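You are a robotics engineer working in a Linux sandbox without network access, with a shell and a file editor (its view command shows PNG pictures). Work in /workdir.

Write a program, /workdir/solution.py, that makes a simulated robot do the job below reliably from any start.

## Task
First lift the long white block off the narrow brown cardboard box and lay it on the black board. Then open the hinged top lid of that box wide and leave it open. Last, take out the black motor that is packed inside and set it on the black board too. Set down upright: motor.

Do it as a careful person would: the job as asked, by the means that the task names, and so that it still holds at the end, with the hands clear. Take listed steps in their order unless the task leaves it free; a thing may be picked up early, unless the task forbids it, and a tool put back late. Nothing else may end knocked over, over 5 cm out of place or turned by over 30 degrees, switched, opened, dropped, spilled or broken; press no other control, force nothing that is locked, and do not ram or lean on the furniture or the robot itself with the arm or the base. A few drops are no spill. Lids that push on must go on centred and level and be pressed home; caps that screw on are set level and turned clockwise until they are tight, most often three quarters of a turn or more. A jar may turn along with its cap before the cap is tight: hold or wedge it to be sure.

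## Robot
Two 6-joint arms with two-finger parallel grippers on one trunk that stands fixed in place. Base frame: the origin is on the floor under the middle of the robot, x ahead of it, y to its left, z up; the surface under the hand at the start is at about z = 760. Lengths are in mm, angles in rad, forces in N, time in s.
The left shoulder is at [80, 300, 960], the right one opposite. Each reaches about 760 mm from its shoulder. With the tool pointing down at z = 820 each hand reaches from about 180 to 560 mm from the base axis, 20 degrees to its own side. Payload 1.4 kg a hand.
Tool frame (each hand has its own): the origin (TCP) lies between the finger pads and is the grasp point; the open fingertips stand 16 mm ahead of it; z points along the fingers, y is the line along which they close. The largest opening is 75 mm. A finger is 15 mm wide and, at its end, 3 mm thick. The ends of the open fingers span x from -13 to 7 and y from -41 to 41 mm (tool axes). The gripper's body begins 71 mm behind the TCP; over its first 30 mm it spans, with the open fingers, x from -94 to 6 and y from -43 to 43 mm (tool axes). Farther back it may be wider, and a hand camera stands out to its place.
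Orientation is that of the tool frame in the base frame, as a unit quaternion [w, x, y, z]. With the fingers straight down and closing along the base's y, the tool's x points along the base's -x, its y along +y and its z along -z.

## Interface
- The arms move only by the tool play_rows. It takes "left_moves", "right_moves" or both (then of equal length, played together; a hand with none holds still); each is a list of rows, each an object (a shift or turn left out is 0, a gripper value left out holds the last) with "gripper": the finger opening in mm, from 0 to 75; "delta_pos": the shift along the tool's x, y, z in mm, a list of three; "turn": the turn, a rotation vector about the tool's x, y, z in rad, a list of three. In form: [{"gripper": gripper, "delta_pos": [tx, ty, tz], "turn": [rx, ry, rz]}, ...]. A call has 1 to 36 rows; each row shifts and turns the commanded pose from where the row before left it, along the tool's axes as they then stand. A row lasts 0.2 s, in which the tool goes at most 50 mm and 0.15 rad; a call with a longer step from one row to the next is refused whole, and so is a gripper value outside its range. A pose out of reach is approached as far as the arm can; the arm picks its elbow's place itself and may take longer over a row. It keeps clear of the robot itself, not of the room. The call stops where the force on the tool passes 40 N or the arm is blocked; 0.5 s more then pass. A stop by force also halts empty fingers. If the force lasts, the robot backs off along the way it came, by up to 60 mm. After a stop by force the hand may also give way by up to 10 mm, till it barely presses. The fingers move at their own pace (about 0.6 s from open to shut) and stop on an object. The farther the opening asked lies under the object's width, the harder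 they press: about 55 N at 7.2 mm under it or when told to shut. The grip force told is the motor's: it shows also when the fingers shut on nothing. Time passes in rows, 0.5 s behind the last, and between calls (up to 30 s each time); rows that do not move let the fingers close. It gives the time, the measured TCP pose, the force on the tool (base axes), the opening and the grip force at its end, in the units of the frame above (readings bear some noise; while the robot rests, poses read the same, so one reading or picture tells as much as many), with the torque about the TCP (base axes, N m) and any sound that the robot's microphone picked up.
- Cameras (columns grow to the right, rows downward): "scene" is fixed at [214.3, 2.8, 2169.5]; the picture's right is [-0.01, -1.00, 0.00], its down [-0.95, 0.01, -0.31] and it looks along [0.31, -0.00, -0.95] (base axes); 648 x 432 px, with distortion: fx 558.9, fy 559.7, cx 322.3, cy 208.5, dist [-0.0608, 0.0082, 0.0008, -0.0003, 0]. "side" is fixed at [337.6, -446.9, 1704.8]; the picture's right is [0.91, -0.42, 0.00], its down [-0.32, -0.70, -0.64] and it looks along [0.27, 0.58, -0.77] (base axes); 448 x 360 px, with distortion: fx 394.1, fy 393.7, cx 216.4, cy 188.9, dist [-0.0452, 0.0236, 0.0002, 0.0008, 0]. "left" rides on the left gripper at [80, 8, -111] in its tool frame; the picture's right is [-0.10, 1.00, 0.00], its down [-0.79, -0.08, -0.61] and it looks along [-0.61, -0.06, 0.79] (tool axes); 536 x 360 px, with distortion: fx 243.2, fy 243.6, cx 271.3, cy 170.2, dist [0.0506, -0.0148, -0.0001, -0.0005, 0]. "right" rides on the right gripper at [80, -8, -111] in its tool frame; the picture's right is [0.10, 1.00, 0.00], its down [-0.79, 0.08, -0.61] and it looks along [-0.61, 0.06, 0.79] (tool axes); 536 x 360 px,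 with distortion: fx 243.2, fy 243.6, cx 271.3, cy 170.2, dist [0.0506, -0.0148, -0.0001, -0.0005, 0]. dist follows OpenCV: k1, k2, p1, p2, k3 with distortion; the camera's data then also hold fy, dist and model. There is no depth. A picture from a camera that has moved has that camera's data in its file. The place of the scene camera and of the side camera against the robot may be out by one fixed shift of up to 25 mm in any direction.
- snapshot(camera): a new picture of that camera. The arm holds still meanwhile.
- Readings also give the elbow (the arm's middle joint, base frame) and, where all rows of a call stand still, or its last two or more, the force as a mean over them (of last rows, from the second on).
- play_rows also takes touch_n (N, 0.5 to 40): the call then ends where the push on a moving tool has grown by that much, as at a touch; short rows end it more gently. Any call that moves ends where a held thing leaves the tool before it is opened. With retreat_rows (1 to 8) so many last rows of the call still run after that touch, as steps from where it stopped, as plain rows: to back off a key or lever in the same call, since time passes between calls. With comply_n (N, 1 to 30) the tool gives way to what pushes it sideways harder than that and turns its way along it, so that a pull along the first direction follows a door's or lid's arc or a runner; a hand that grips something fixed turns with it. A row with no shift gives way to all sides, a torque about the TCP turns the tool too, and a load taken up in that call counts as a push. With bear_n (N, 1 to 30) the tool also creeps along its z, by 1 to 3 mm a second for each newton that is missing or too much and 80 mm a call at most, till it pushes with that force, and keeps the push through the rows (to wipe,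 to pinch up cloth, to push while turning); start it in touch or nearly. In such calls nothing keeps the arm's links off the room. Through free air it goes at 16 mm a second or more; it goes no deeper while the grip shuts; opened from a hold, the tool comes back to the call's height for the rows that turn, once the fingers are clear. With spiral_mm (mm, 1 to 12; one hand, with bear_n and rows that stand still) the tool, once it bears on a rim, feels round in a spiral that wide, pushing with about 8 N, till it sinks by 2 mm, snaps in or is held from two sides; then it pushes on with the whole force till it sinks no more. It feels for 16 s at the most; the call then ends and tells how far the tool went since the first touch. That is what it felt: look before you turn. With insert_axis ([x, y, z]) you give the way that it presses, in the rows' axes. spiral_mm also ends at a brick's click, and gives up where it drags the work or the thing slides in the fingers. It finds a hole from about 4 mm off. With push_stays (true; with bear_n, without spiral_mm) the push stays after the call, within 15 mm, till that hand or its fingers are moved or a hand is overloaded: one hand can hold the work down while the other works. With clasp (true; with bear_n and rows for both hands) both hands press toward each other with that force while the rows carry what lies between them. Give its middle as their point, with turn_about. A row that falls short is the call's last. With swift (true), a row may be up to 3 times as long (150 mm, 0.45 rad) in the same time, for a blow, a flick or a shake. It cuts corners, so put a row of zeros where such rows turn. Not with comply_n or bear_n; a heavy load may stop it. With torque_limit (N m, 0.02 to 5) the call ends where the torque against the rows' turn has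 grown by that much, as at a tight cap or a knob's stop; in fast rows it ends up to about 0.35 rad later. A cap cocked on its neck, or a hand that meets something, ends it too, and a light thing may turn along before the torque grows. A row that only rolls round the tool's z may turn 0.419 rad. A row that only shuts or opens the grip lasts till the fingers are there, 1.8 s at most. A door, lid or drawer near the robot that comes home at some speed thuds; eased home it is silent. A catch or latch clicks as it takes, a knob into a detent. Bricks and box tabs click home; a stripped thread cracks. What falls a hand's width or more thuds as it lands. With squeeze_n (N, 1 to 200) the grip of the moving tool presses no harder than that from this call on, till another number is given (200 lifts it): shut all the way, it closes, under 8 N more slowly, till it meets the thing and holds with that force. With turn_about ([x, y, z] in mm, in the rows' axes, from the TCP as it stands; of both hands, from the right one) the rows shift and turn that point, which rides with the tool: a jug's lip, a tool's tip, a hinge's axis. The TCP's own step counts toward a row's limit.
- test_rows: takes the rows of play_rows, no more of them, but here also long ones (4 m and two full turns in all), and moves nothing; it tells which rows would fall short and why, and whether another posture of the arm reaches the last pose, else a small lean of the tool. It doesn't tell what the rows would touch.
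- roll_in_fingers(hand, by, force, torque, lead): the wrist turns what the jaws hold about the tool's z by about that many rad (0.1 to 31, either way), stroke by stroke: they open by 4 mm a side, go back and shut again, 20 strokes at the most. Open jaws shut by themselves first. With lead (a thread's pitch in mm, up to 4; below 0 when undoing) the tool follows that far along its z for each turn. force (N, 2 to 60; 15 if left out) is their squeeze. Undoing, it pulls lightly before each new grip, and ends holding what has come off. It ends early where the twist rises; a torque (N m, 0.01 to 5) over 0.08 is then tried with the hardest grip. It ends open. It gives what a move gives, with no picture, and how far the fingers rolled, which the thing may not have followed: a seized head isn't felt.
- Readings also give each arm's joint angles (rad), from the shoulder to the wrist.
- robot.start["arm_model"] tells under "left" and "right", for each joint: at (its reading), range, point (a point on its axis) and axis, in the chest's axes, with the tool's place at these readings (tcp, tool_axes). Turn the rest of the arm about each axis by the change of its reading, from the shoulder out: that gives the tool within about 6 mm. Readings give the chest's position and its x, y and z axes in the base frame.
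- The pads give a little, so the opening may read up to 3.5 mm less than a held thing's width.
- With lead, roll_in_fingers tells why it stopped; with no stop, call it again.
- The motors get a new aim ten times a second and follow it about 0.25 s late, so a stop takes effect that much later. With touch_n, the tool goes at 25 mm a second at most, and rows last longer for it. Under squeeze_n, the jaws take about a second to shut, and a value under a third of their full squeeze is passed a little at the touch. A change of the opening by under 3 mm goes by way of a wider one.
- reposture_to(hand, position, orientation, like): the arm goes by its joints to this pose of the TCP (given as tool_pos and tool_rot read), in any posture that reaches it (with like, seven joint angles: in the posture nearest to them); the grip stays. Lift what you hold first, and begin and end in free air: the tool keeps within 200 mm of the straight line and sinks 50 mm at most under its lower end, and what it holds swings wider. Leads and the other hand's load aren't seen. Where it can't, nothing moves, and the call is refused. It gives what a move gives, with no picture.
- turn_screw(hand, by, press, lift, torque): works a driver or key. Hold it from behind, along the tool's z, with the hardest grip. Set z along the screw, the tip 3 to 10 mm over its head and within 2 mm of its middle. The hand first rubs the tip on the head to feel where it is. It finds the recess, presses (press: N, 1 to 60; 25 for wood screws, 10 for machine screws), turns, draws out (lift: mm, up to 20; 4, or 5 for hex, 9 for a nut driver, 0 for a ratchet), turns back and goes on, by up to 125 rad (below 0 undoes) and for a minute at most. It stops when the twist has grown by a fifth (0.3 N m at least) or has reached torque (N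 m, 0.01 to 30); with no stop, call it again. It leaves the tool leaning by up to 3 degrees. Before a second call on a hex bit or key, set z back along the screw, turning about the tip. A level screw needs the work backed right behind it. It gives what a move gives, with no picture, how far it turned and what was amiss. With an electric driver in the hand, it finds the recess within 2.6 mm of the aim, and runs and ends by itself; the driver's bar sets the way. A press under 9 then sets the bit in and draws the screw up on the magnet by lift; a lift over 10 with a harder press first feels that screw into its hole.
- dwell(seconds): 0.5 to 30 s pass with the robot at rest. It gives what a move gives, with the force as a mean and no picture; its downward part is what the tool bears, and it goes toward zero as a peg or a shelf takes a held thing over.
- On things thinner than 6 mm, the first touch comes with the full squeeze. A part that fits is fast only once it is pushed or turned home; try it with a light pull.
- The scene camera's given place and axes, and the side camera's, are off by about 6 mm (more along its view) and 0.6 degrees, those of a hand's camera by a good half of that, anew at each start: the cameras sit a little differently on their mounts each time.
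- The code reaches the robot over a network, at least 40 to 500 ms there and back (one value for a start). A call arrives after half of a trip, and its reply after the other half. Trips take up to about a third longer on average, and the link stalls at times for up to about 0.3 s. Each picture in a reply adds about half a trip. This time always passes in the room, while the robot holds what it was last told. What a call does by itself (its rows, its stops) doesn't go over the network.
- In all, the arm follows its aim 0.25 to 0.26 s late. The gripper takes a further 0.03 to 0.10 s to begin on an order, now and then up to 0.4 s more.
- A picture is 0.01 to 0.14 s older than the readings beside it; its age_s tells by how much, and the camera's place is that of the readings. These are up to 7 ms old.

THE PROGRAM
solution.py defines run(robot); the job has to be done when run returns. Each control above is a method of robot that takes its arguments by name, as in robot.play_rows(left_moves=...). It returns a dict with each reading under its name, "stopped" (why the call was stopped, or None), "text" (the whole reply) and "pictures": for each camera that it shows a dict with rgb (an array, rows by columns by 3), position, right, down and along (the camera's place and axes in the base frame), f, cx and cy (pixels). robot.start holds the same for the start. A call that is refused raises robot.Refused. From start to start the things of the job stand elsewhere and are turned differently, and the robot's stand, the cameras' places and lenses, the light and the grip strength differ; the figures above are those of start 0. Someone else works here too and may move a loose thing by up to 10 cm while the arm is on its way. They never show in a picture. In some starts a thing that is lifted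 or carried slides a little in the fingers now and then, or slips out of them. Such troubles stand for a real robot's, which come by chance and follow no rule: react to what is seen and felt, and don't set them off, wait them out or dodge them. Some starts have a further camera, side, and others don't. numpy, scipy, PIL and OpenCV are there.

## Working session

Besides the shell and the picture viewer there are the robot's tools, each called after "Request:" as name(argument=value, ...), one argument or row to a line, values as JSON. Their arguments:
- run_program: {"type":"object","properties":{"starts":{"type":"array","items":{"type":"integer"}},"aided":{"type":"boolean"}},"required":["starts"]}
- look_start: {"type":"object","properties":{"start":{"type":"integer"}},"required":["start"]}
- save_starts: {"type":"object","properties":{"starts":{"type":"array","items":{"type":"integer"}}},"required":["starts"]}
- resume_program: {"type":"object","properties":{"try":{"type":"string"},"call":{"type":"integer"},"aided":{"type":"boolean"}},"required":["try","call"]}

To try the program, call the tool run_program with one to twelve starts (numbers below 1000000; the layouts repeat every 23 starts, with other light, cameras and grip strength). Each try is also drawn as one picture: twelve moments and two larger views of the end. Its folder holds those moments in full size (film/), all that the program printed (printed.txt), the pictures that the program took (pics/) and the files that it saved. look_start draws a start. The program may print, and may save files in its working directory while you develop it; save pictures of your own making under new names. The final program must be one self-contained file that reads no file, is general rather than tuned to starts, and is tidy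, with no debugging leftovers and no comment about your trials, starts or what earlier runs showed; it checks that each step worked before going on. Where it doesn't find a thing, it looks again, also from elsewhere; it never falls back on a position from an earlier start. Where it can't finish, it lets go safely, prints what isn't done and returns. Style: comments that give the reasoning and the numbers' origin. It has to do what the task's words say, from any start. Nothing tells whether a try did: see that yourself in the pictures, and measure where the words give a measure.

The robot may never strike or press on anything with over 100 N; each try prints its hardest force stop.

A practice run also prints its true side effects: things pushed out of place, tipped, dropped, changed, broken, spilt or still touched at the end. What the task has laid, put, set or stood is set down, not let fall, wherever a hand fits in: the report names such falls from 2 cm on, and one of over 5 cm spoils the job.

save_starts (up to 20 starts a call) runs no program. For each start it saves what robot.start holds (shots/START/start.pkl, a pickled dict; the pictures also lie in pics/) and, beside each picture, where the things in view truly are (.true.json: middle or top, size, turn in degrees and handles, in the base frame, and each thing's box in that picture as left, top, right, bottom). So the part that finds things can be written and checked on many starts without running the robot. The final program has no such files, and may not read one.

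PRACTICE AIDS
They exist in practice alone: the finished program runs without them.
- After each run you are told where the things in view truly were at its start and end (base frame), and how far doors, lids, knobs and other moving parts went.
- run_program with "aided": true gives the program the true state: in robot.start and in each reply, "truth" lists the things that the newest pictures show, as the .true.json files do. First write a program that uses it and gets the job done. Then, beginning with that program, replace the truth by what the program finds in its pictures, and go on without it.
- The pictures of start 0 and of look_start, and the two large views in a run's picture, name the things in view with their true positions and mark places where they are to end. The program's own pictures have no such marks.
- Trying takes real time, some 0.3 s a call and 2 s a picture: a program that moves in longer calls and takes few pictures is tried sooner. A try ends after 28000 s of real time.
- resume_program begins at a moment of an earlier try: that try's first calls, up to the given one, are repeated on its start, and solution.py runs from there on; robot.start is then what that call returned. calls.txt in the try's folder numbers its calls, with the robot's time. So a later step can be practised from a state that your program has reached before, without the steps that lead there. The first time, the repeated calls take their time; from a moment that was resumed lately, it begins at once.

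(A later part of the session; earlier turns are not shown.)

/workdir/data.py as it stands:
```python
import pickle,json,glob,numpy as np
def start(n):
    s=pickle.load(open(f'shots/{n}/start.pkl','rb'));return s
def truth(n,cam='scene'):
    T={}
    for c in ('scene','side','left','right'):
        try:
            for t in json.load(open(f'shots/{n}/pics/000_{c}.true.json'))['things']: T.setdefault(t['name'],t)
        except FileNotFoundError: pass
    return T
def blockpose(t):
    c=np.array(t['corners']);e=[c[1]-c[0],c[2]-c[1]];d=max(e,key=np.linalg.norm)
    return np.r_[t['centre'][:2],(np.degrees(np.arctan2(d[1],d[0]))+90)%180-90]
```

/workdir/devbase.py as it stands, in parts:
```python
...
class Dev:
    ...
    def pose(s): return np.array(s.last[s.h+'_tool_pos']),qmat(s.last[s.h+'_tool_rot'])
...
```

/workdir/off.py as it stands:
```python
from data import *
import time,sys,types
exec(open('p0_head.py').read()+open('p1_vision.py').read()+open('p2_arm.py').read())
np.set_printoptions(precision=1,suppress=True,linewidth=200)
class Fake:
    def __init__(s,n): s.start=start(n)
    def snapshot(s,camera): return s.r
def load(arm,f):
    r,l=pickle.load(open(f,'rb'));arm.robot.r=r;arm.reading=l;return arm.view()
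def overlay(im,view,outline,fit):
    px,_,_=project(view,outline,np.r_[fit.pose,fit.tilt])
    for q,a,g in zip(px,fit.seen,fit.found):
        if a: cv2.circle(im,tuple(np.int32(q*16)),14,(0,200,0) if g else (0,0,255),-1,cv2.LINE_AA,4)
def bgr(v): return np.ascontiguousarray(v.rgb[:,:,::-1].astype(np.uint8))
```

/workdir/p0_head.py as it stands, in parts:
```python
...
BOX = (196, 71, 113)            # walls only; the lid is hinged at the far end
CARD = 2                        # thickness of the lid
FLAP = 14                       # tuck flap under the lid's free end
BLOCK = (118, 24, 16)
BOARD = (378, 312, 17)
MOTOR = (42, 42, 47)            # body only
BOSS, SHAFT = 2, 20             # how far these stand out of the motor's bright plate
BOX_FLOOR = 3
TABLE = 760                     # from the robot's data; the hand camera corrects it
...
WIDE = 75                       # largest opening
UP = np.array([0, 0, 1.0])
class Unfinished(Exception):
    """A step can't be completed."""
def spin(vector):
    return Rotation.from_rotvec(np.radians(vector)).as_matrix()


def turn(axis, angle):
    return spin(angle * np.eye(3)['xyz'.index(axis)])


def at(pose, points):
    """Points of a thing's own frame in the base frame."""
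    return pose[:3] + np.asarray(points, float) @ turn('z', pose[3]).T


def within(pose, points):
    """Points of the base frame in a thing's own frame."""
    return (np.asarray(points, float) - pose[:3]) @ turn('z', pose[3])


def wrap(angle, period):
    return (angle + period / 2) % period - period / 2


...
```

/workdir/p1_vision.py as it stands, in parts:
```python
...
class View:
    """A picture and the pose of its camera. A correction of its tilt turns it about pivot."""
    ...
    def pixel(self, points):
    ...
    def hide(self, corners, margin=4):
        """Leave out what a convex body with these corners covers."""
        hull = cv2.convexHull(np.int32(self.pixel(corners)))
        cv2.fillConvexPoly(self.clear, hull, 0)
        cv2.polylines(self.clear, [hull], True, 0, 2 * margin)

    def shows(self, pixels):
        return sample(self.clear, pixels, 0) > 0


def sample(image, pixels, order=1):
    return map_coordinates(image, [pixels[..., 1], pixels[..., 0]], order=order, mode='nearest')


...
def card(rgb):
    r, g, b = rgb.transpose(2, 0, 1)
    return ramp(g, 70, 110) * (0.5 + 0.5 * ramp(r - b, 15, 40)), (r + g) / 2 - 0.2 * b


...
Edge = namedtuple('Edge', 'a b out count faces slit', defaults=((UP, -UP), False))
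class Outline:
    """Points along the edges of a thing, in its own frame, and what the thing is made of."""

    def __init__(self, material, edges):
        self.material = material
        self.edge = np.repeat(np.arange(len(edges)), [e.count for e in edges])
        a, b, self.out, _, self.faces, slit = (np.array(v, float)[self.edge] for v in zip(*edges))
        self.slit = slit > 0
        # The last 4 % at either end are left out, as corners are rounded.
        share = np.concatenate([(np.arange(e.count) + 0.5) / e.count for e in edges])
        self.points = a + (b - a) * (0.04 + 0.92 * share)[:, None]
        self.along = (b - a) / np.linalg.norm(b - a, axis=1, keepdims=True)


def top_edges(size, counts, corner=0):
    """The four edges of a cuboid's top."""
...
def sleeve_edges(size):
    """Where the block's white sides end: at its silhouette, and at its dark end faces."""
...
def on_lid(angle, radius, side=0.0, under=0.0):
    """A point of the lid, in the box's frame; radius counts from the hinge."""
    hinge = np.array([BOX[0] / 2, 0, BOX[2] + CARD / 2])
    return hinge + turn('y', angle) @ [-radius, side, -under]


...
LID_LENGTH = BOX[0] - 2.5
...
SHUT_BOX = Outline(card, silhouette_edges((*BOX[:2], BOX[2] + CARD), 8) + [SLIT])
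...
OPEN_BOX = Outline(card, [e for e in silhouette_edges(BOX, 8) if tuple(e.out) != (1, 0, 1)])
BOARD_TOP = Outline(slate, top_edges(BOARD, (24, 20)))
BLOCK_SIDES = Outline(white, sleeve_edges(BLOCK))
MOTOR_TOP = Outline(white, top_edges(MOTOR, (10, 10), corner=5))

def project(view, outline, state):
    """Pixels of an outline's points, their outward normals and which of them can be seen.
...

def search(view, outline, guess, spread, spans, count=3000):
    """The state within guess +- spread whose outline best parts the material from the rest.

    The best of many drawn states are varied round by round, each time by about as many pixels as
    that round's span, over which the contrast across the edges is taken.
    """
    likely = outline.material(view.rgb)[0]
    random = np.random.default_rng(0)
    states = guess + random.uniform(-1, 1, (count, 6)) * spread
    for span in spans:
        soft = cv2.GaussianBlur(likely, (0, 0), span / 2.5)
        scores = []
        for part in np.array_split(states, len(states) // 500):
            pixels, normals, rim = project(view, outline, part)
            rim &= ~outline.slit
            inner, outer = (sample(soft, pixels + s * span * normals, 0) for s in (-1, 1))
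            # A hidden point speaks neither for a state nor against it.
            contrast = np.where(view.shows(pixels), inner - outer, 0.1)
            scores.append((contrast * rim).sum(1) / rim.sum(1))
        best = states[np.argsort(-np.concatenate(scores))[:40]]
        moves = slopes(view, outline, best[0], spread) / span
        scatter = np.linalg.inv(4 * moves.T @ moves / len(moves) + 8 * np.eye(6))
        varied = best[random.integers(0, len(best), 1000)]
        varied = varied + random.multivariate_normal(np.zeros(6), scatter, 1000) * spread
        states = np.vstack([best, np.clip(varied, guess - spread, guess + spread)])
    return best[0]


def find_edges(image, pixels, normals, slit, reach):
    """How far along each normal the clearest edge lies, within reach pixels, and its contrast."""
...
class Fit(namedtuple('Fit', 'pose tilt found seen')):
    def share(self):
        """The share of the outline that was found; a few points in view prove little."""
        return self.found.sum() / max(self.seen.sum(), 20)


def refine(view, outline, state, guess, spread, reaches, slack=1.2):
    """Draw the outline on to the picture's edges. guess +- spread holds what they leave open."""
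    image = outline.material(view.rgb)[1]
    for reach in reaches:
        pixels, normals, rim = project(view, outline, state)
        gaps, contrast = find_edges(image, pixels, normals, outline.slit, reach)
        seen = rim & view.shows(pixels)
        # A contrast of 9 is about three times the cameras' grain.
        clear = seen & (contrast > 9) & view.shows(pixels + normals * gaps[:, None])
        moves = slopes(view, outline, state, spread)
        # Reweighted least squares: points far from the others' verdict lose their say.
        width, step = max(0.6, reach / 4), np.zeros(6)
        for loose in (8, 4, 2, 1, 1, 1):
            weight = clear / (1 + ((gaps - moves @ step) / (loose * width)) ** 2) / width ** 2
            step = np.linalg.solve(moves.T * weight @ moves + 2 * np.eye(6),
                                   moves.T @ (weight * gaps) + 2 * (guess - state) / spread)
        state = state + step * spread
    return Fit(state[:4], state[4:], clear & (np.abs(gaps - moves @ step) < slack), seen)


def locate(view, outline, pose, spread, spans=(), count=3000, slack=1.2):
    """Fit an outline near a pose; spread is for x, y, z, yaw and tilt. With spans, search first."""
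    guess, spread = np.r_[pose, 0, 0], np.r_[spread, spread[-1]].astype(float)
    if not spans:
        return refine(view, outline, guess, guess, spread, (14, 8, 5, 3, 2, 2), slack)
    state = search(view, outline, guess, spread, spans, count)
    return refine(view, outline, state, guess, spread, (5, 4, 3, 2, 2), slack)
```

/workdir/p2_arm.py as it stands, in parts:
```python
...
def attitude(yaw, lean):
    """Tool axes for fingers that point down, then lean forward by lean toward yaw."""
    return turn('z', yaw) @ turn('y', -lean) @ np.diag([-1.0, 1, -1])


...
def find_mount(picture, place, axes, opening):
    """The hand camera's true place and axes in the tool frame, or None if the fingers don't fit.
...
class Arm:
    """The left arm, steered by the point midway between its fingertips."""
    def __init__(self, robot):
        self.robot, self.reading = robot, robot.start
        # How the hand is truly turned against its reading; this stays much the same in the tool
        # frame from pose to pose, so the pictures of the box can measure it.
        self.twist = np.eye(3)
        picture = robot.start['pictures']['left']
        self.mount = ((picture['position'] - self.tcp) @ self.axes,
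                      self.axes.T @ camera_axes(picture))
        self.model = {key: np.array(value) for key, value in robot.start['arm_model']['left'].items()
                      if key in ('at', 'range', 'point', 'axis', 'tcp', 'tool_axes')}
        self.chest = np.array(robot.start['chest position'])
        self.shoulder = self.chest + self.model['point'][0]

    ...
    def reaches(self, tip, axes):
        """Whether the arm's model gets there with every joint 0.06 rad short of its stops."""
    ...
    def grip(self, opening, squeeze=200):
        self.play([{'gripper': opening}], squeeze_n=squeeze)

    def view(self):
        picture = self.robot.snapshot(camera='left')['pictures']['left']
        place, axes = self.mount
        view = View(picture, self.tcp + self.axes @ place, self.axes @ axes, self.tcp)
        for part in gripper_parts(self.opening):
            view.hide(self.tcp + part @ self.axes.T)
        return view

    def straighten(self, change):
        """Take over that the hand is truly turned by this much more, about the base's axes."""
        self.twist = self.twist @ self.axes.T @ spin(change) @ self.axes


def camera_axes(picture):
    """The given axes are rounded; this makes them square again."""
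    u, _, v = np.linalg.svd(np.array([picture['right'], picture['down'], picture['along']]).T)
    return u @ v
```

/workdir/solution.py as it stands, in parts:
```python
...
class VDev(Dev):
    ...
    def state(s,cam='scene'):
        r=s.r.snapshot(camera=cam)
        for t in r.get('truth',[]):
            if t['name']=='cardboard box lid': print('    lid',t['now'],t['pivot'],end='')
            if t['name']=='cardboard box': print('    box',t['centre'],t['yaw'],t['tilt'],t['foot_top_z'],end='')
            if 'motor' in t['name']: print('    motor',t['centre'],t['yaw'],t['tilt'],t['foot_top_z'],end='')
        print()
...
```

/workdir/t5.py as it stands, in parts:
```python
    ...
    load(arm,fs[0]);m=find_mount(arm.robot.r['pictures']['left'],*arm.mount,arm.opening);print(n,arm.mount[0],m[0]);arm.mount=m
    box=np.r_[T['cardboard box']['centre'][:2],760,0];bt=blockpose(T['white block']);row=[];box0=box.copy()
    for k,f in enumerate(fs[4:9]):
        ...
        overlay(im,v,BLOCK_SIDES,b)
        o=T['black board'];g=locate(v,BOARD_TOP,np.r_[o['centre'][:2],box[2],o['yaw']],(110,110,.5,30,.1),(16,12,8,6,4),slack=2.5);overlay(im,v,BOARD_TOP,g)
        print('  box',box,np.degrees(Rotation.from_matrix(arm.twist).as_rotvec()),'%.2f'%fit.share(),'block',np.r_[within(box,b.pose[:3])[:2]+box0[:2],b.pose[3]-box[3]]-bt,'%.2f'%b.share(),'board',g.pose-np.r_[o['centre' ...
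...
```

```bash
cd /workdir; python3 - <<'E'
s=open('p1_vision.py').read()
s=s.replace('''    def shows(self, pixels):''','''    def straighten(self, change):
        self.place = self.pivot + spin(change) @ (self.place - self.pivot)
        self.axes = spin(change) @ self.axes

    def shows(self, pixels):''')
s=s.replace('''    """Points along the edges of a thing, in its own frame, and what the thing is made of."""

    def __init__(self, material, edges):
        self.material = material
''','''    """Points along the edges of a thing, in its own frame, and what the thing is made of.

    A search begins by comparing places span mm inside and outside; that must fit into the thing.
    """

    def __init__(self, material, edges, span=15):
        self.material, self.span = material, span
''')
s=s.replace("top_edges(BOARD, (24, 20)))","top_edges(BOARD, (24, 20)), span=30)").replace("sleeve_edges(BLOCK))","sleeve_edges(BLOCK), span=10)").replace("corner=5))","corner=5), span=10)")
s=s.replace("def search(view, outline, guess, spread, spans, count=3000):","def search(view, outline, guess, spread, count=5000):")
s=s.replace("""    for span in spans:
""","""    first = outline.span * view.focal[0] / np.linalg.norm(guess[:3] - view.place)
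    for span in np.geomspace(max(first, 4), 2.5, 6):
""")
i=s.index("def locate(")
s=s[:i]+'''def locate(view, outline, pose, spread, wide=False):
    """Fit an outline near a pose; spread is for x, y, z, yaw and tilt. If wide, search first."""
    guess, spread = np.r_[pose, 0, 0], np.r_[spread, spread[-1]].astype(float)
    if wide:
        state = search(view, outline, guess, spread)
        return refine(view, outline, state, guess, spread, (5, 4, 3, 2, 2))
    return refine(view, outline, guess, guess, spread, (14, 8, 5, 3, 2, 2))


'''
s=s.replace("reaches, slack=1.2):","reaches):").replace("< slack), seen)","< 1.5), seen)")
open('p1_vision.py','w').write(s)
E
cat > t9.py <<'E'
from off import *
arm=Arm(Fake(0));fs=sorted(glob.glob('runs/006_start0/snap*'))
load(arm,fs[0]);arm.mount=find_mount(arm.robot.r['pictures']['left'],*arm.mount,arm.opening)
arm.twist=spin([-3.6,1.9,5.3]);ims=[]
def crop(im,v,P,r=50,k=4):
    c=np.int32(v.pixel(P));x0,y0=np.clip(c-r,0,[536-2*r,360-2*r]);return cv2.resize(im[y0:y0+2*r,x0:x0+2*r],None,fx=k,fy=k,interpolation=cv2.INTER_CUBIC),np.array([x0,y0])
def line(im,o,v,a,b,k=4):
    u=(v.pixel(np.array([a,b]))-o+.5)*k-.5;cv2.line(im,tuple(np.int32(u[0])),tuple(np.int32(u[1])),(0,255,0),1)
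box=np.array([591,160,760,0.])
for f,a in (('008_start0/snap06',4.2),('010_start0/snap00',31.8),('010_start0/snap06',150),('010_start0/snap07',150),('011_start0/snap00',150),('011_start0/snap01',150),('011_start0/snap02',150),('011_start0/snap03',150)):
    v=load(arm,'runs/'+f+'.pkl');fit=locate(v,OPEN_BOX,box,(5,5,4,1.5,1.2));box=fit.pose;ch=-np.r_[fit.tilt,0];arm.straighten(ch);v.straighten(ch)
    print(f,box,np.degrees(Rotation.from_matrix(arm.twist).as_rotvec()),'%.2f'%fit.share(),fit.seen.sum(),end=' ')
    if a<100:
        im,o=crop(bgr(v),v,at(box,on_lid(a,LID_LENGTH,0,7)))
        for s in (1,-1): line(im,o,v,at(box,on_lid(a,LID_LENGTH,s*35.5,-1)),at(box,on_lid(a,0,s*35.5,-1)))
        line(im,o,v,at(box,on_lid(a,LID_LENGTH,35.5,-1)),at(box,on_lid(a,LID_LENGTH,-35.5,-1)))
        line(im,o,v,at(box,on_lid(a,LID_LENGTH-2,30,FLAP)),at(box,on_lid(a,LID_LENGTH-2,-30,FLAP)))
        print()
    else:
        m=locate(v,MOTOR_TOP,box+[0,0,3,0],(75,14,.5,20,.1),True);m2=locate(v,MOTOR_TOP,m.pose,(5,5,5,5,.1))
        print('motor',within(box,m.pose[:3]),m.pose[3],'%.2f'%m.share(),m.seen.sum(),within(box,m2.pose[:3]),'%.2f'%m2.share(),'tip',within(m.pose,arm.tip))
        im=bgr(v);overlay(im,v,MOTOR_TOP,m);overlay(im,v,OPEN_BOX,fit);im,o=crop(im,v,at(m.pose,[0,0,47]));line(im,o,v,at(m.pose,[0,0,49]),at(m.pose,[0,0,67]))
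    ims.append(im[::-1,::-1])
cv2.imwrite('v/a.png',np.vstack([np.hstack(ims[:4]),np.hstack(ims[4:])]))
E
python3 t9.py
```

```text
008_start0/snap06 [592.1 158.1 771.5  -0.7] [-3.6  0.8  5.3] 0.82 79 
010_start0/snap00 [592.2 156.7 763.9  -0.3] [-3.3  0.5  5.2] 0.75 60 
010_start0/snap06 [590.6 157.1 761.4  -0.2] [-3.3  1.5  5.2] 1.00 49 motor [-2.6 -0.2  3.1] -0.1844677015184947 1.00 40 [-3.3 -0.2  4.1] 1.00 tip [-67.1   0.1 212.2]
010_start0/snap07 [590.6 159.7 760.5  -0.1] [-3.1  2.   5.1] 0.98 46 motor [-1.4 -0.4  3. ] -0.14882922923990397 1.00 40 [-1.4 -0.4  2.9] 1.00 tip [-27.   -1.5 159.4]
011_start0/snap00 [590.6 160.6 762.2  -0. ] [-3.1  2.3  5.1] 0.94 36 motor [-0.9 -0.2  2.9] 0.33427272132794067 1.00 40 [-0.7 -0.2  2.6] 1.00 tip [  2.   -1.1 121.6]
011_start0/snap01 [590.6 160.7 761.6   0. ] [-3.1  2.   5.1] 0.90 29 motor [-0.8 -0.2  2.9] 0.1549050982784713 0.97 40 [-0.5 -0.2  2.5] 0.97 tip [ 1.5  0.2 84.4]
011_start0/snap02 [590.6 160.7 760.7  -0.2] [-3.1  1.8  5.1] 0.78 27 motor [-1.2 -0.3  2.9] 0.04765093669280503 0.97 40 [-1.1 -0.3  2.8] 0.97 tip [ 3.2 -0.3 71.9]
011_start0/snap03 [589.7 160.8 761.3  -0.2] [-3.6  1.9  5.3] 0.91 23 motor [-0.2  0.1  2.7] 0.22131915457677806 0.97 33 [0.2 0.  2.4] 0.97 tip [ 1.5 -0.2 51.9]
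```

View /workdir/v/a.png

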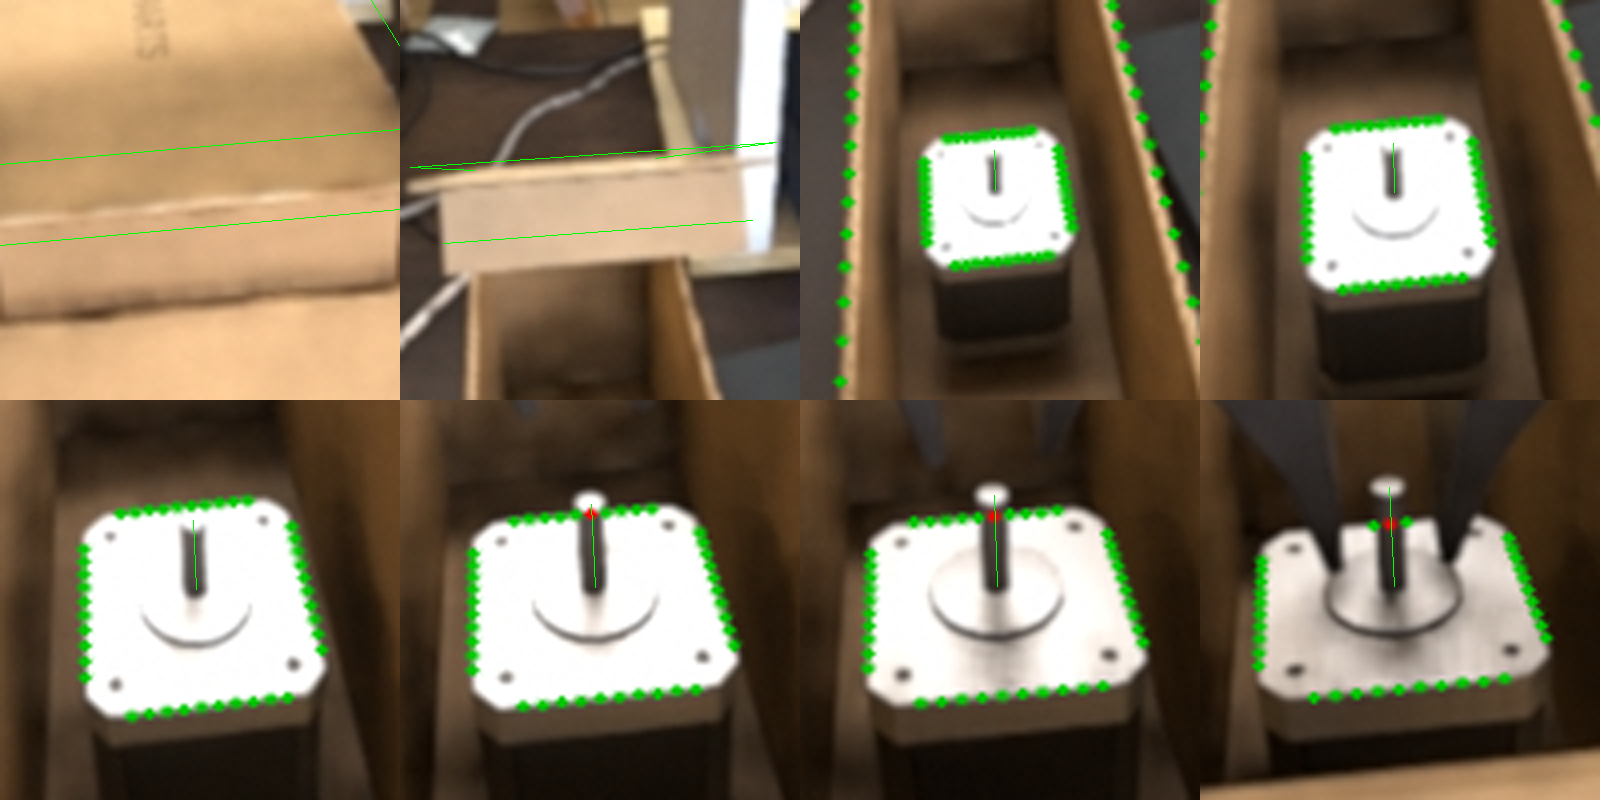

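```bash
cd /workdir; sed -i 's/^FLAP = 14 /FLAP = 16 /' p0_head.py; cat > p3_job.py <<'E'
# ---------------------------------------------------------------------------- the job

# hold: where the fingertips go, in the thing's own frame. ready: the opening on the way there.
# widths: what the opening may read when it is held (the pads give by up to 3.5 mm).
Thing = namedtuple('Thing', 'name outline size hold ready widths squeeze lean')
# The tips go to 3 mm above the block's foot; a shallower grip rolls it over.
THE_BLOCK = Thing('block', BLOCK_SIDES, BLOCK, (0, 0, 3), 50, (12, 27), 30, 28)
# The fingers are too thick to pass between the motor's body and the walls, so they take its 5 mm
# shaft, as low as the boss allows.
THE_MOTOR = Thing('motor', MOTOR_TOP, (*MOTOR[:2], MOTOR[2] + SHAFT), (0, 0, MOTOR[2] + BOSS + 1.5),
                  14, (2, 7), 200, 22)

# Spreads of a fit (x, y, z, yaw, tilt). From pose to pose the readings' error changes by about
# STEADY; somebody may also have moved the thing by 100 mm.
STEADY = (5, 5, 4, 1.5, 1.2)
MOVED = (115, 115, 4, 40, 1.2)
SURE = 0.6                      # share of an outline that must be found

PINCH = 177                     # radius from the hinge at which the lid is pinched
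AJAR = 28                       # the pinch holds to about 40 degrees
LID_WIDE = 130                  # its stop is at 150


def corners(size):
    return np.array([(x, y, z) for x in (-0.5, 0.5) for y in (-0.5, 0.5) for z in (0, 1)]) * size


def grid(size, step):
    """Points all over a rectangle, its edges included."""
    xs, ys = (np.linspace(-side / 2, side / 2, int(side / step) + 1) for side in size[:2])
    return np.array([(x, y, 0) for x in xs for y in ys])


class Job:
    def __init__(self, robot):
        self.robot, self.arm = robot, Arm(robot)
        self.box = self.board = None
        self.lid = 0
        self.taken = np.zeros((0, 3))   # what lies on the board, in the board's frame
        self.hold = None                # tip and axes of the hand in the frame of what it holds

    # ------------------------------------------------------------------------ getting about

    def bearing(self, point):
        x, y, _ = point - self.arm.shoulder
        return np.degrees(np.arctan2(y, x))

    def least_lean(self, tips, yaw, lean):
        """Far places are reached only with the fingers leaning forward.

        Beyond 44 degrees the camera would come within 40 mm of the fingertips' level.
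        """
        while not all(self.arm.reaches(tip, attitude(yaw, lean)) for tip in tips):
            lean += 2
            if lean > 44:
                raise Unfinished('it is out of reach')
        return attitude(yaw, lean)

    def drawn_in(self, tip, axes):
        """The nearest point toward the robot that the arm reaches."""
        for back in range(0, 300, 12):
            if self.arm.reaches(tip - [back, 0, 0], axes):
                return tip - [back, 0, 0]
        raise Unfinished('it is out of reach')

    def travel(self, tip, axes, opening=None):
        """Take the empty hand there over the top of everything on the table."""
        arm, clear = self.arm, TABLE + BOX[2] + 60
        if arm.tip[2] < clear - 15:
            arm.move(self.drawn_in(np.r_[arm.tip[:2], clear], arm.axes))
        if tip[2] < clear - 15 and np.linalg.norm((tip - arm.tip)[:2]) > 40:
            arm.move(self.drawn_in(np.r_[tip[:2], clear], axes), axes, 40, opening)
        if not arm.move(self.drawn_in(tip, axes), axes, 40, opening):
            raise Unfinished('the arm was stopped on its way')

    # ------------------------------------------------------------------------ finding things

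    def fixed_views(self):
        for camera in ('scene', 'side'):
            if camera in self.robot.start['pictures']:
                picture = self.robot.snapshot(camera=camera)['pictures'][camera]
                yield View(picture, np.array(picture['position']), camera_axes(picture))

    def find_box_and_board(self):
        """Both from one fixed camera, so that they share its error of up to 25 mm."""
        for _ in range(3):
            for view in self.fixed_views():
                # The spreads cover what the left arm can reach.
                box = locate(view, SHUT_BOX, [540, 200, TABLE, 0], (200, 250, 0.1, 90, 0.01), True)
                board = locate(view, BOARD_TOP, [500, 0, TABLE, 0], (200, 300, 0.1, 90, 0.01), True)
                # The box's shaded sides are lost against the table, so less is asked of it.
                if box.share() > 0.4 and board.share() > SURE:
                    self.box, self.board = box.pose, board.pose
                    view.hide(at(self.box, corners(BOX)))
                    self.note_taken(view)
                    return
            # The arm may be in the way: swing it outward.
            self.travel(self.arm.shoulder + turn('z', 35) @ (self.arm.tip - self.arm.shoulder),
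                        turn('z', 35) @ self.arm.axes)
        raise Unfinished('the box and the board were not found')

    def calibrate(self):
        """Find the hand camera's mount, with the fingers held up against wall and ceiling."""
        arm = self.arm
        for yaw, lean in ((0, 88), (15, 80), (-15, 95), (30, 88)):
            # In front of the shoulder, high enough for the camera, which now hangs below the hand.
            self.travel(arm.shoulder + turn('z', yaw) @ [430, 0, 160], attitude(yaw, lean), WIDE)
            picture = self.robot.snapshot(camera='left')['pictures']['left']
            mount = find_mount(picture, *arm.mount, arm.opening)
            if mount:
                arm.mount = mount
                return
        raise Unfinished('the hand camera does not see its own fingers')

    def face_box(self, back=0, side=0):
        """From here the hand camera sees the whole box below the open fingers."""
        tip = at(self.box, [-115 - back, side, 235 + back / 2])
        self.travel(tip, attitude(self.box[3], 16), WIDE)

    def align_with_box(self):
        """Tie the fixed camera's findings to the arm's readings, and measure the hand's twist."""
        arm = self.arm
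        for back, side in ((0, 0), (40, 25), (40, -25)):
            self.face_box(back, side)
            # The fixed camera is out by up to 25 mm and the hand by up to 6 degrees.
            fit = locate(arm.view(), SHUT_BOX, self.box, (50, 50, 12, 10, 7), True)
            if fit.share() > SURE:
                break
        else:
            return False
        if fit.found[SHUT_BOX.slit].mean() < 0.5:
            raise Unfinished('the lid does not open at the near end of the box')
        # The box stands level and the fixed camera has its yaw to a degree, so whatever else the
        # fit shows is the hand's doing.
        arm.straighten(-np.r_[fit.tilt, 0])
        error = self.box[3] - fit.pose[3]
        arm.straighten(error * UP)
        shift = np.r_[arm.tcp + turn('z', error) @ (fit.pose[:3] - arm.tcp) - self.box[:3], 0]
        self.box, self.board = self.box + shift, self.board + shift
        return True

    def survey(self):
        self.find_box_and_board()
        self.calibrate()
        for _ in range(3):
            if self.align_with_box():
                return
            self.travel(self.arm.shoulder + [330, 60, 60], attitude(10, 10))
            self.taken = self.taken[:0]
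            self.find_box_and_board()
        raise Unfinished('the hand camera did not find the box')

    def see_box(self, view, spread=STEADY):
        """Bring the box's pose and the hand's twist up to date. False if it isn't there."""
        fit = locate(view, OPEN_BOX if self.lid else SHUT_BOX, self.box, spread, spread is MOVED)
        if fit.share() < SURE:
            return False
        self.box = fit.pose
        for seer in (view, self.arm):
            seer.straighten(-np.r_[fit.tilt, 0])
        return True

    def view_of_box(self):
        """Stand before the box, wherever it is by now, and return the view."""
        for back, side in ((0, 0), (0, 0), (50, 40), (50, -40), (0, 0), (0, 0)):
            self.face_box(back, side)
            view, before = self.arm.view(), self.box
            if self.see_box(view) or self.see_box(view, MOVED):
                if not back and np.linalg.norm(self.box - before) < 15:
                    return view
        raise Unfinished('the box was lost from sight')

    def note_taken(self, view):
        """All that may lie on the board is light; the board itself stays under 110."""
        points = grid(np.subtract(BOARD, 24), 5) + BOARD[2] * UP
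        pixels = view.pixel(at(self.board, points))
        light = view.shows(pixels) & (sample(view.rgb[..., 1], pixels) > 135)
        self.taken = np.vstack([self.taken, points[light]])

    def see_board(self, view):
        """Follow the board if it has been moved; the view must already leave out what is held."""
        view.hide(at(self.box, corners(BOX)))
        pose = np.r_[self.board[:2], self.box[2], self.board[3]]
        fit = locate(view, BOARD_TOP, pose, (8, 8, 1, 2, 0.5))
        if fit.share() < 0.75:
            other = locate(view, BOARD_TOP, pose, (115, 115, 1, 40, 0.5), True)
            fit = max(fit, other, key=lambda f: f.found.sum() * f.share())
        if fit.share() < SURE:
            return False
        self.board = fit.pose
        self.note_taken(view)
        return True

    def on_board(self, thing, pose):
        local = within(self.board, at(pose, corners(thing.size)))
        return (np.abs(local[:, :2]) < np.divide(BOARD[:2], 2)).all()

    def see(self, thing, view, pose, reach=None):
        """The thing's pose if it is near the given one, or within reach (x, y) of it; else None."""
        if reach is None:
            fit = locate(view, thing.outline, pose, (6, 6, 2, 4, 0.3))
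        else:
            fit = locate(view, thing.outline, pose, (*reach, 2, 90, 0.3), True)
        return fit.pose if fit.share() > SURE else None

    def find(self, thing):
        """Look in or on the box first, then over the table and the board."""
        view = self.view_of_box()
        level = BOX[2] + CARD if thing is THE_BLOCK else BOX_FLOOR
        pose = self.see(thing, view, self.box + [0, 0, level, 0], (110, 60))
        if pose is not None:
            return pose
        raise Unfinished(f'the {thing.name} was not found')

    # ------------------------------------------------------------------------ picking up

    def grasp_axes(self, thing, pose):
        """Along the block, or along the box for the round shaft."""
        yaw = self.box[3]
        if thing is THE_BLOCK:
            yaw += wrap(pose[3] - yaw, 180)
        tip = at(pose, thing.hold)
        return self.least_lean([tip, tip + 35 * UP], yaw, thing.lean)

    def pick(self, thing, pose):
        """Close in on the thing, looking again after every move, and grip it."""
        arm = self.arm
        axes = self.grasp_axes(thing, pose)
        back = -axes[:, 2] * [1, 1, 0] / np.hypot(*axes[:2, 2])
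        above = thing.size[2] - thing.hold[2] + 8
        first = at(pose, thing.hold) + 30 * back
        first[2] = max(first[2] + above, self.box[2] + BOX[2]) + 35
        self.travel(first, axes, thing.ready)
        # Each stage: height over the grip, and how near the tips must be before going on.
        for height, near in ((None, 0), (above, 2), (0, 2)):
            for _ in range(5):
                if height is not None and not arm.move(at(pose, thing.hold) + height * UP, axes, 12):
                    return None
                view, before = arm.view(), pose
                self.see_box(view)
                pose = self.see(thing, view, before)
                if pose is None or np.linalg.norm((pose - before)[:3]) > 15:
                    return None
                if height is None:
                    axes = self.grasp_axes(thing, pose)
                    break
                if np.abs(within(pose, arm.tip - height * UP) - thing.hold).max() < near:
                    break
        self.hold = within(pose, arm.tip), turn('z', -pose[3]) @ arm.axes
        arm.grip(0, thing.squeeze)
        return pose if self.holds(thing) else None

    def holds(self, thing):
        return thing.widths[0] < self.arm.opening < thing.widths[1]

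    # ------------------------------------------------------------------------ setting down

    def hand_at(self, pose, hold=None):
        """Tip and axes of the hand that holds a thing at this pose."""
        tip, axes = hold or self.hold
        return at(pose, tip), turn('z', pose[3]) @ axes

    def room(self, thing, places, yaw, hold):
        """How much room a thing and the hand that holds it have at these places on the board."""
        # The fingers open beside the block; the motor's own body covers them.
        size = thing.size[0], max(thing.size[1], thing.ready + 10)
        foot = places[:, None] + grid(size, 12) @ turn('z', yaw).T
        local = within(self.board, foot)
        room = (np.divide(BOARD[:2], 2) - np.abs(local[..., :2])).min((1, 2))
        if len(self.taken):
            apart = cKDTree(self.taken[:, :2]).query(local[..., :2], distance_upper_bound=80)[0]
            room = np.minimum(room, apart.min(1) + 10)
        # Hand and camera keep to the board's side of the box, so they can come straight down.
        tip, axes = self.hand_at(np.r_[0, 0, 0, yaw], hold)
        bulk = np.array([(x, y, z) for x, y, z in ((-100, 50, -90), (0, 65, -80), (100, 35, -150))])
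        hand = tip + np.vstack([bulk, bulk * [1, -1, 1]]) @ axes.T
        beside = within(self.box, places[:, None] + hand)[..., 1] * self.board_side()
        return np.minimum(room, beside.min(1) - BOX[1] / 2 + 10)

    def board_side(self):
        return np.sign(within(self.box, self.board[:3])[1])

    def choose_spot(self, thing, hold):
        """A pose on the board with room all round, and near the box, to keep the carry short."""
        places = at(self.board, grid(BOARD, 12) + BOARD[2] * UP)
        heading = np.degrees(np.arctan2(hold[1][1, 2], hold[1][0, 2]))
        spots = []
        for swing in (-40, -20, 0, 20):
            yaw = self.box[3] + swing - heading
            room = self.room(thing, places, yaw, hold)
            score = np.minimum(room, 45) - 0.05 * np.linalg.norm(places - self.box[:3], axis=1)
            spots += [(s - 0.05 * abs(swing), np.r_[place, yaw])
                      for s, place in zip(score[room > 12], places[room > 12])]
        farthest = np.inf
        for _, spot in sorted(spots, key=lambda entry: -entry[0]):
            tip, axes = self.hand_at(spot, hold)
            distance = np.hypot(*(tip - self.arm.shoulder)[:2])
            if distance < farthest:
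                if self.arm.reaches(tip + 45 * UP, axes):
                    return spot
                farthest = distance - 5
        raise Unfinished(f'there is no room for the {thing.name} on the board')

    def carry(self, thing, pose, pace=20):
        """Move what is held to a pose, or as near as the arm reaches. False if it slipped out."""
        tip, axes = self.hand_at(pose)
        moved = self.arm.move(self.drawn_in(tip, axes), axes, pace)
        if self.holds(thing) and not moved:
            raise Unfinished(f'the arm was stopped while it carried the {thing.name}')
        return self.holds(thing)

    def held_pose(self):
        tip, axes = self.hold
        yaw = Rotation.from_matrix(self.arm.axes @ axes.T).as_euler('zyx', degrees=True)[0]
        return np.r_[self.arm.tip - turn('z', yaw) @ tip, yaw]

    def put(self, thing, pose):
        """Carry the thing from pose to the board and set it down. Returns where, or None."""
        arm = self.arm
        spot = self.choose_spot(thing, self.hold)
        # 25 mm over the rim, as the arm sags under a load; then sideways until clear of the box.
        high = self.box[2] + BOX[2] + 25
        for _ in range(3):
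            if self.held_pose()[2] > high - 8:
                break
            if not self.carry(thing, np.r_[pose[:2], high, pose[3]], 12):
                return None
        beside = within(self.box, self.held_pose()[:3]) * [1, 0, 0]
        beside[1] = within(self.box, spot[:3])[1]
        if not self.carry(thing, np.r_[at(self.box, beside)[:2], high, spot[3]]):
            return None
        for _ in range(6):
            view = arm.view()
            view.hide(at(self.held_pose(), corners(thing.size)), 14)
            self.see_board(view)
            if self.room(thing, spot[None, :3], spot[3], self.hold)[0] < 8:
                spot = self.choose_spot(thing, self.hold)
            miss = self.held_pose()[:3] - spot[:3]
            if np.hypot(*miss[:2]) < 8 and miss[2] < 45:
                break
            if not self.carry(thing, spot + [0, 0, 30, 0]):
                return None
        if not (self.carry(thing, spot + [0, 0, 12, 0], 8) and self.touch_down(thing, spot[2])):
            return None
        landed = np.r_[self.held_pose()[:2], spot[2], self.held_pose()[3]]
        self.let_go(thing)
        return landed

    def touch_down(self, thing, level):
        """Lower until the hand no longer follows. False if the thing slipped out.

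        The joints' friction hides a light touch from the force reading. But the arm is soft, about
        0.7 N/mm, so 3 mm steps press gently, and two of them without effect mean that it stands.
        Well above the expected level, where a sticking joint is the likelier cause, it takes four.
        """
        arm = self.arm
        heights = [arm.tip[2]]
        while self.holds(thing) and len(heights) < 30:
            arm.move(arm.tip - 3 * UP)
            heights.append(arm.tip[2])
            steps = 2 if self.held_pose()[2] < level + 7 else 4
            if len(heights) > steps and heights[-1 - steps] - heights[-1] < 0.7 * steps:
                return self.holds(thing)
        return False

    def let_go(self, thing):
        arm = self.arm
        arm.grip(max(thing.ready, 30))
        arm.move(self.drawn_in(arm.tip + 60 * UP, arm.axes), pace=15)
        self.hold = None

    def rests_on_board(self, thing, pose):
        """Look from above and behind. The motor's plate shows at this level only if it stands."""
        for back in (45, 90):
            yaw = self.box[3] - 15
            self.travel(pose[:3] + turn('z', yaw) @ [-back, 0, 110 + back], attitude(yaw, 14), WIDE)
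            view = self.arm.view()
            seen = self.see(thing, view, pose, (25, 25))
            self.see_board(view)
            if seen is not None:
                return self.on_board(thing, seen)
        return False

    def transfer(self, thing):
        for _ in range(6):
            pose = self.pick(thing, self.find(thing))
            landed = None if pose is None else self.put(thing, pose)
            if landed is None:
                self.let_go(thing)
            elif self.rests_on_board(thing, landed):
                return landed
        raise Unfinished(f'the {thing.name} could not be set on the board')

    # ------------------------------------------------------------------------ the lid

    def gape(self, view):
        """How far the lid is open, up to AJAR: the dark mouth ends at the flap's lower edge.

        Under 5 degrees the flap is still behind the front wall and the lid counts as shut.
        """
        for angle in range(7, AJAR):
            points = [on_lid(angle, LID_LENGTH, side, FLAP) for side in (-24, -12, 0, 12, 24)]
            if sample(view.rgb[..., 1], view.pixel(at(self.box, points))).min() > 115:
                return angle if angle > 7 else 0
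        return AJAR

    def lid_angle(self):
        """A lid that leans back is told by its two sides, whose spacing depends on the angle."""
        view = self.view_of_box()
        image, shares = card(view.rgb)[1], {}
        for angle in range(100, 155, 5):
            sides = Outline(card, [Edge(on_lid(angle, 40, s * BOX[1] / 2),
                                        on_lid(angle, LID_LENGTH, s * BOX[1] / 2), (0, s, 0), 30)
                                   for s in (1, -1)])
            pixels, normals, _ = project(view, sides, np.r_[self.box, 0, 0])
            gaps, contrast = find_edges(image, pixels, normals, sides.slit, 4)
            seen = view.shows(pixels).reshape(2, -1).all(0)
            agree = np.exp(-gaps.reshape(2, -1).sum(0) ** 2 / 2) * (contrast > 9).reshape(2, -1).all(0)
            shares[angle] = agree[seen].sum() / max(seen.sum(), 8)
        best = max(shares, key=shares.get)
        gape = self.gape(view)
        return best if shares[best] > 0.4 and gape > 12 else gape

    def pinch_lid(self, depth):
        """Take the lid by its two side edges, with the tips depth mm under its top."""
        arm, axes = self.arm, attitude(self.box[3], 22)
        goal = on_lid(self.lid, PINCH) + (CARD / 2 - depth) * UP
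        # The open fingers pass the box by only 2 mm a side, so they are centred before they go
        # down. The joints are precise while they keep their direction, so the goal is met from above.
        for height in (25, 8, 0):
            for _ in range(6):
                aim = goal + height * UP
                aim[2] = min(aim[2], within(self.box, arm.tip)[2]) if height else aim[2]
                if not arm.move(at(self.box, aim), axes, 25 if height > 10 else 6):
                    return False
                if not self.see_box(arm.view()) and not self.lid:
                    return False
                axes = attitude(self.box[3], 22)
                miss = within(self.box, arm.tip) - goal - height * UP
                if height > 10 or abs(miss[0]) < 4 and abs(miss[1]) < 1 and miss[2] < (3 if height else 0.6):
                    break
        # 5 N holds the lid without denting the card.
        arm.grip(0, 5)
        return abs(arm.opening - BOX[1]) < 5

    def raise_lid(self, depth):
        """The lid has no lip, so it is pinched and swung up until fingers fit under it."""
        arm = self.arm
        if self.pinch_lid(depth):
            axes, first = attitude(self.box[3], 22), self.lid
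            for angle in (first + 12, AJAR):
                arm.move(at(self.box, on_lid(angle, PINCH)), axes, 8)
                if arm.opening < BOX[1] - 5:
                    break
                if not self.gape(arm.view()):
                    # The fingers have the walls too and are lifting the box: put it back.
                    arm.move(at(self.box, on_lid(first, PINCH)), axes, 5)
                    break
        arm.grip(WIDE)
        arm.move(arm.tip + turn('z', self.box[3]) @ [-45, 0, 30], pace=15)

    def push_lid(self):
        """Swing the lid over from below with the shut fingers, held nearly level."""
        arm, yaw = self.arm, self.box[3]
        front = at(self.box, on_lid(17, BOX[0] + 35))
        arm.grip(0)
        arm.move(front + turn('z', yaw) @ [-20, 0, 50], attitude(yaw, 85), 40)
        # The lid rides about 5 degrees ahead of the tips and so ends just short of its stop. The
        # tips slide toward the hinge to stay in reach, and the fingers dip at the end to keep the
        # camera, which hangs below them, 40 mm over the rim.
        for angle in (17, 19, 30, 45, 60, 75, 90, 105, 120, 130, 140):
            radius = np.interp(angle, (17, 19, 30, 105, 140), (BOX[0] + 35, 165, 165, 142, 112))
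            lean = np.interp(angle, (90, 140), (85, 70))
            if not arm.move(at(self.box, on_lid(angle, radius)), attitude(yaw, lean), 15):
                break
        arm.move(at(self.box, [20, 0, 240]), attitude(yaw, 60), 30, WIDE)

    def open_lid(self):
        self.view_of_box()
        # Should a pinch fail, the next ones go a little deeper or shallower.
        for depth in (2, 3, 2, 1.2, 4, 2, 3):
            if self.lid < AJAR - 5:
                self.raise_lid(depth)
            else:
                self.push_lid()
            self.lid = 1
            self.lid = self.lid_angle()
            if self.lid >= LID_WIDE:
                return
        raise Unfinished('the lid could not be opened wide')


def run(robot):
    job = Job(robot)
    try:
        job.survey()
        job.transfer(THE_BLOCK)
        job.open_lid()
        job.transfer(THE_MOTOR)
    except Unfinished as reason:
        print('Not done:', reason)
E
cat > dbg.py <<'E'


# ===== development only =====
import pickle,sys,traceback
np.set_printoptions(precision=1,suppress=True,linewidth=220)
_log=open('log.txt','w');_n=[0];_cur={}
def L(*a): print(*a,file=_log,flush=True)
def _tr(r):
    out=[]
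    for t in r.get('truth',[]):
        n=t['name']
        if n=='cardboard box lid': out.append(f"lid {t['now']}")
        if n=='cardboard box': out.append(f"box {t['centre']} {t['yaw']} {t['tilt']}")
        if n=='black board': out.append(f"board {t['centre'][:2]} {t['yaw']}")
        if 'motor' in n: out.append(f"motor {t['centre']} {t.get('yaw')} {t.get('tilt')}")
        if n=='white block': out.append(f"block {t['centre']} top {t.get('top_z')}")
    return ' | '.join(out).replace('.0','').replace(', ',',')
_play=Arm.play
def play(s,rows,**o):
    r=_play(s,rows,**o);a=s.axes
    L('   t%.0f'%s.reading['time'],sys._getframe(1).f_code.co_name.replace('<genexpr>','mv'),len(rows),'tip',s.tip,'aim',_cur.get('aim'),'lean %.0f'%np.degrees(np.arccos(-a[2,2])),'F',np.round(s.reading['left_ft_force']).astype(int),'op',s.opening,s.reading['stopped'] or '',s.reading['text'][s.reading['text'].find('sound'):][:80] if 'sound' in s.reading['text'] else '')
    _cur['aim']=None
    return r
Arm.play=play
_move=Arm.move
def move(s,tip,*a,**k): _cur['aim']=tip;return _move(s,tip,*a,**k)
Arm.move=move
_view=Arm.view
def view(s):
    rob=s.robot;got={}
    class P:
        def snapshot(_,**k): got['r']=rob.snapshot(**k);return got['r']
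    s.robot=P();v=_view(s);s.robot=rob;_n[0]+=1;v.n=_n[0]
    pickle.dump(dict(picture=got['r']['pictures']['left'],place=v.place,axes=v.axes,pivot=v.pivot,clear=v.clear,truth=got['r'].get('truth'),tip=s.tip,tool=s.axes,box=_cur['job'].box,board=_cur['job'].board),open('view%03d.pkl'%v.n,'wb'))
    L('  view',v.n,_tr(got['r']));return v
Arm.view=view
_locate=locate
def locate(view,outline,pose,spread,wide=False):
    f=_locate(view,outline,pose,spread,wide);name=[k for k,v in globals().items() if v is outline]
    L('     fit',name[:1],'W' if wide else '',f.pose,f.tilt,'%.2f'%f.share(),f.seen.sum())
    if not hasattr(view,'n'): _n[0]+=1;view.n=_n[0]
    if not hasattr(view,'im'): view.im=np.ascontiguousarray(view.rgb[:,:,::-1].astype(np.uint8))
    for q,a,g in zip(project(view,outline,np.r_[f.pose,f.tilt])[0],f.seen,f.found):
        if a: cv2.circle(view.im,tuple(np.int32(q*16)),14,(0,200,0) if g else (0,0,255),-1,cv2.LINE_AA,4)
    cv2.imwrite('ov%03d%s.jpg'%(view.n,'_left' if view.im.shape[1]==536 else ''),view.im)
    return f
def _wrap(name):
    fn=getattr(Job,name)
    def w(s,*a,**k):
        _cur['job']=s
        L('>',name,*[x.name if isinstance(x,Thing) else x for x in a if isinstance(x,(Thing,int,float))])
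        try: r=fn(s,*a,**k)
        except Exception as e:
            L('< EXC',name,repr(e));raise
        if not isinstance(r,View): L('<',name,r)
        return r
    setattr(Job,name,w)
for _m in 'survey calibrate align_with_box find pick put choose_spot touch_down rests_on_board gape lid_angle pinch_lid raise_lid push_lid open_lid transfer hunt stand_up'.split():
    if hasattr(Job,_m): _wrap(_m)
E
cat > build.sh <<'E'
#!/bin/bash
cat p0_head.py p1_vision.py p2_arm.py p3_job.py "$@" > solution.py
E
chmod +x build.sh; ./build.sh dbg.py; python3 -c "
import ast;ast.parse(open('solution.py').read())"
```

```text
(no output)
```

Request:
run_program(
  starts=[0],
  aided=true,
)

```text
start 0: the program ran to its end; ended at 38 s after 25 calls; force stops 0; side effects: white block was dropped, not set down; white block was let fall 12 cm into its place; picture: runs/012_start0/film.png
truly, at the start (base frame, mm): white block middle [592.0, 156.0, 883.0]; black board middle [515.0, -78.0, 768.0], turned -170.0 degrees; cardboard box lid middle [588.0, 160.0, 874.0], turned to -0.0 degrees (shut 0.0, open 150.0); yellow sticky flag middle [524.0, -318.0, 760.0], turned 138.0 degrees; flat usb plug middle [466.0, 456.0, 764.0], turned -5.0 degrees; small screwdriver middle [563.0, -394.0, 767.0], turned -53.0 degrees; usb lead middle [616.0, 304.0, 764.0]; cardboard box middle [591.0, 160.0, 816.0], turned 90.0 degrees; data plug middle [562.0, 456.0, 764.0], turned 30.0 degrees; eraser middle [450.0, -520.0, 766.0], turned -110.0 degrees; sticky note pad middle [610.0, -439.0, 769.0], turned -70.0 degrees; yellow sticky flag middle [513.0, -42.0, 779.0], turned 101.0 degrees; yellow pencil middle [664.0, -426.0, 764.0], turned -92.0 degrees; yellow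 sticky flag middle [518.0, 24.0, 777.0], turned 8.0 degrees; data lead middle [717.0, 243.0, 766.0]; jog button middle [630.0, 570.0, 803.0], slid to -0.0 (shut 0.0, open 3.0)
truly, at the end (base frame, mm): white block middle [416.0, -134.0, 785.0]; black board middle [515.0, -78.0, 768.0], turned -170.0 degrees; cardboard box lid middle [587.0, 160.0, 874.0], turned to -0.0 degrees (shut 0.0, open 150.0); yellow sticky flag middle [524.0, -318.0, 760.0], turned 138.0 degrees; small screwdriver middle [563.0, -394.0, 767.0], turned -53.0 degrees; cardboard box middle [591.0, 160.0, 816.0], turned 90.0 degrees; eraser middle [450.0, -520.0, 766.0], turned -110.0 degrees; sticky note pad middle [610.0, -439.0, 769.0], turned -70.0 degrees; yellow sticky flag middle [518.0, 24.0, 777.0], turned 8.0 degrees; yellow sticky flag middle [513.0, -42.0, 779.0], turned 101.0 degrees; yellow pencil middle [664.0, -426.0, 764.0], turned -92.0 degrees; usb lead middle [616.0, 304.0, 764.0]; data lead middle [717.0, 243.0, 766.0]; yellow jar lid middle [711.0, -494.0, 844.0], turned -90.0 degrees; marker pen middle [460.0, -650.0, 769.0], turned -78.0 degrees; washer jar middle [711.0, -494.0, 808.0], turned -90.0 degrees
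truly, parts that move: cardboard box lid turns from 0 (shut) to 150 (open) degrees: -0 at the start, -0 to -0 on the way, -0 at the end; jog button slides from 0 (shut) to 3 (open) mm: -0 at the start, -0 to -0 on the way, -0 at the end; self test button slides from 0 (shut) to 2 (open) mm: -0 at the start, -0 to -0 on the way, -0 at the end; control box power switch turns from -9 (shut) to 9 (open) degrees: 9 at the start, 9 to 9 on the way, 9 at the end; clear button slides from 0 (shut) to 2 (open) mm: -0 at the start, -0 to -0 on the way, -0 at the end
Not done: the block was not found
```

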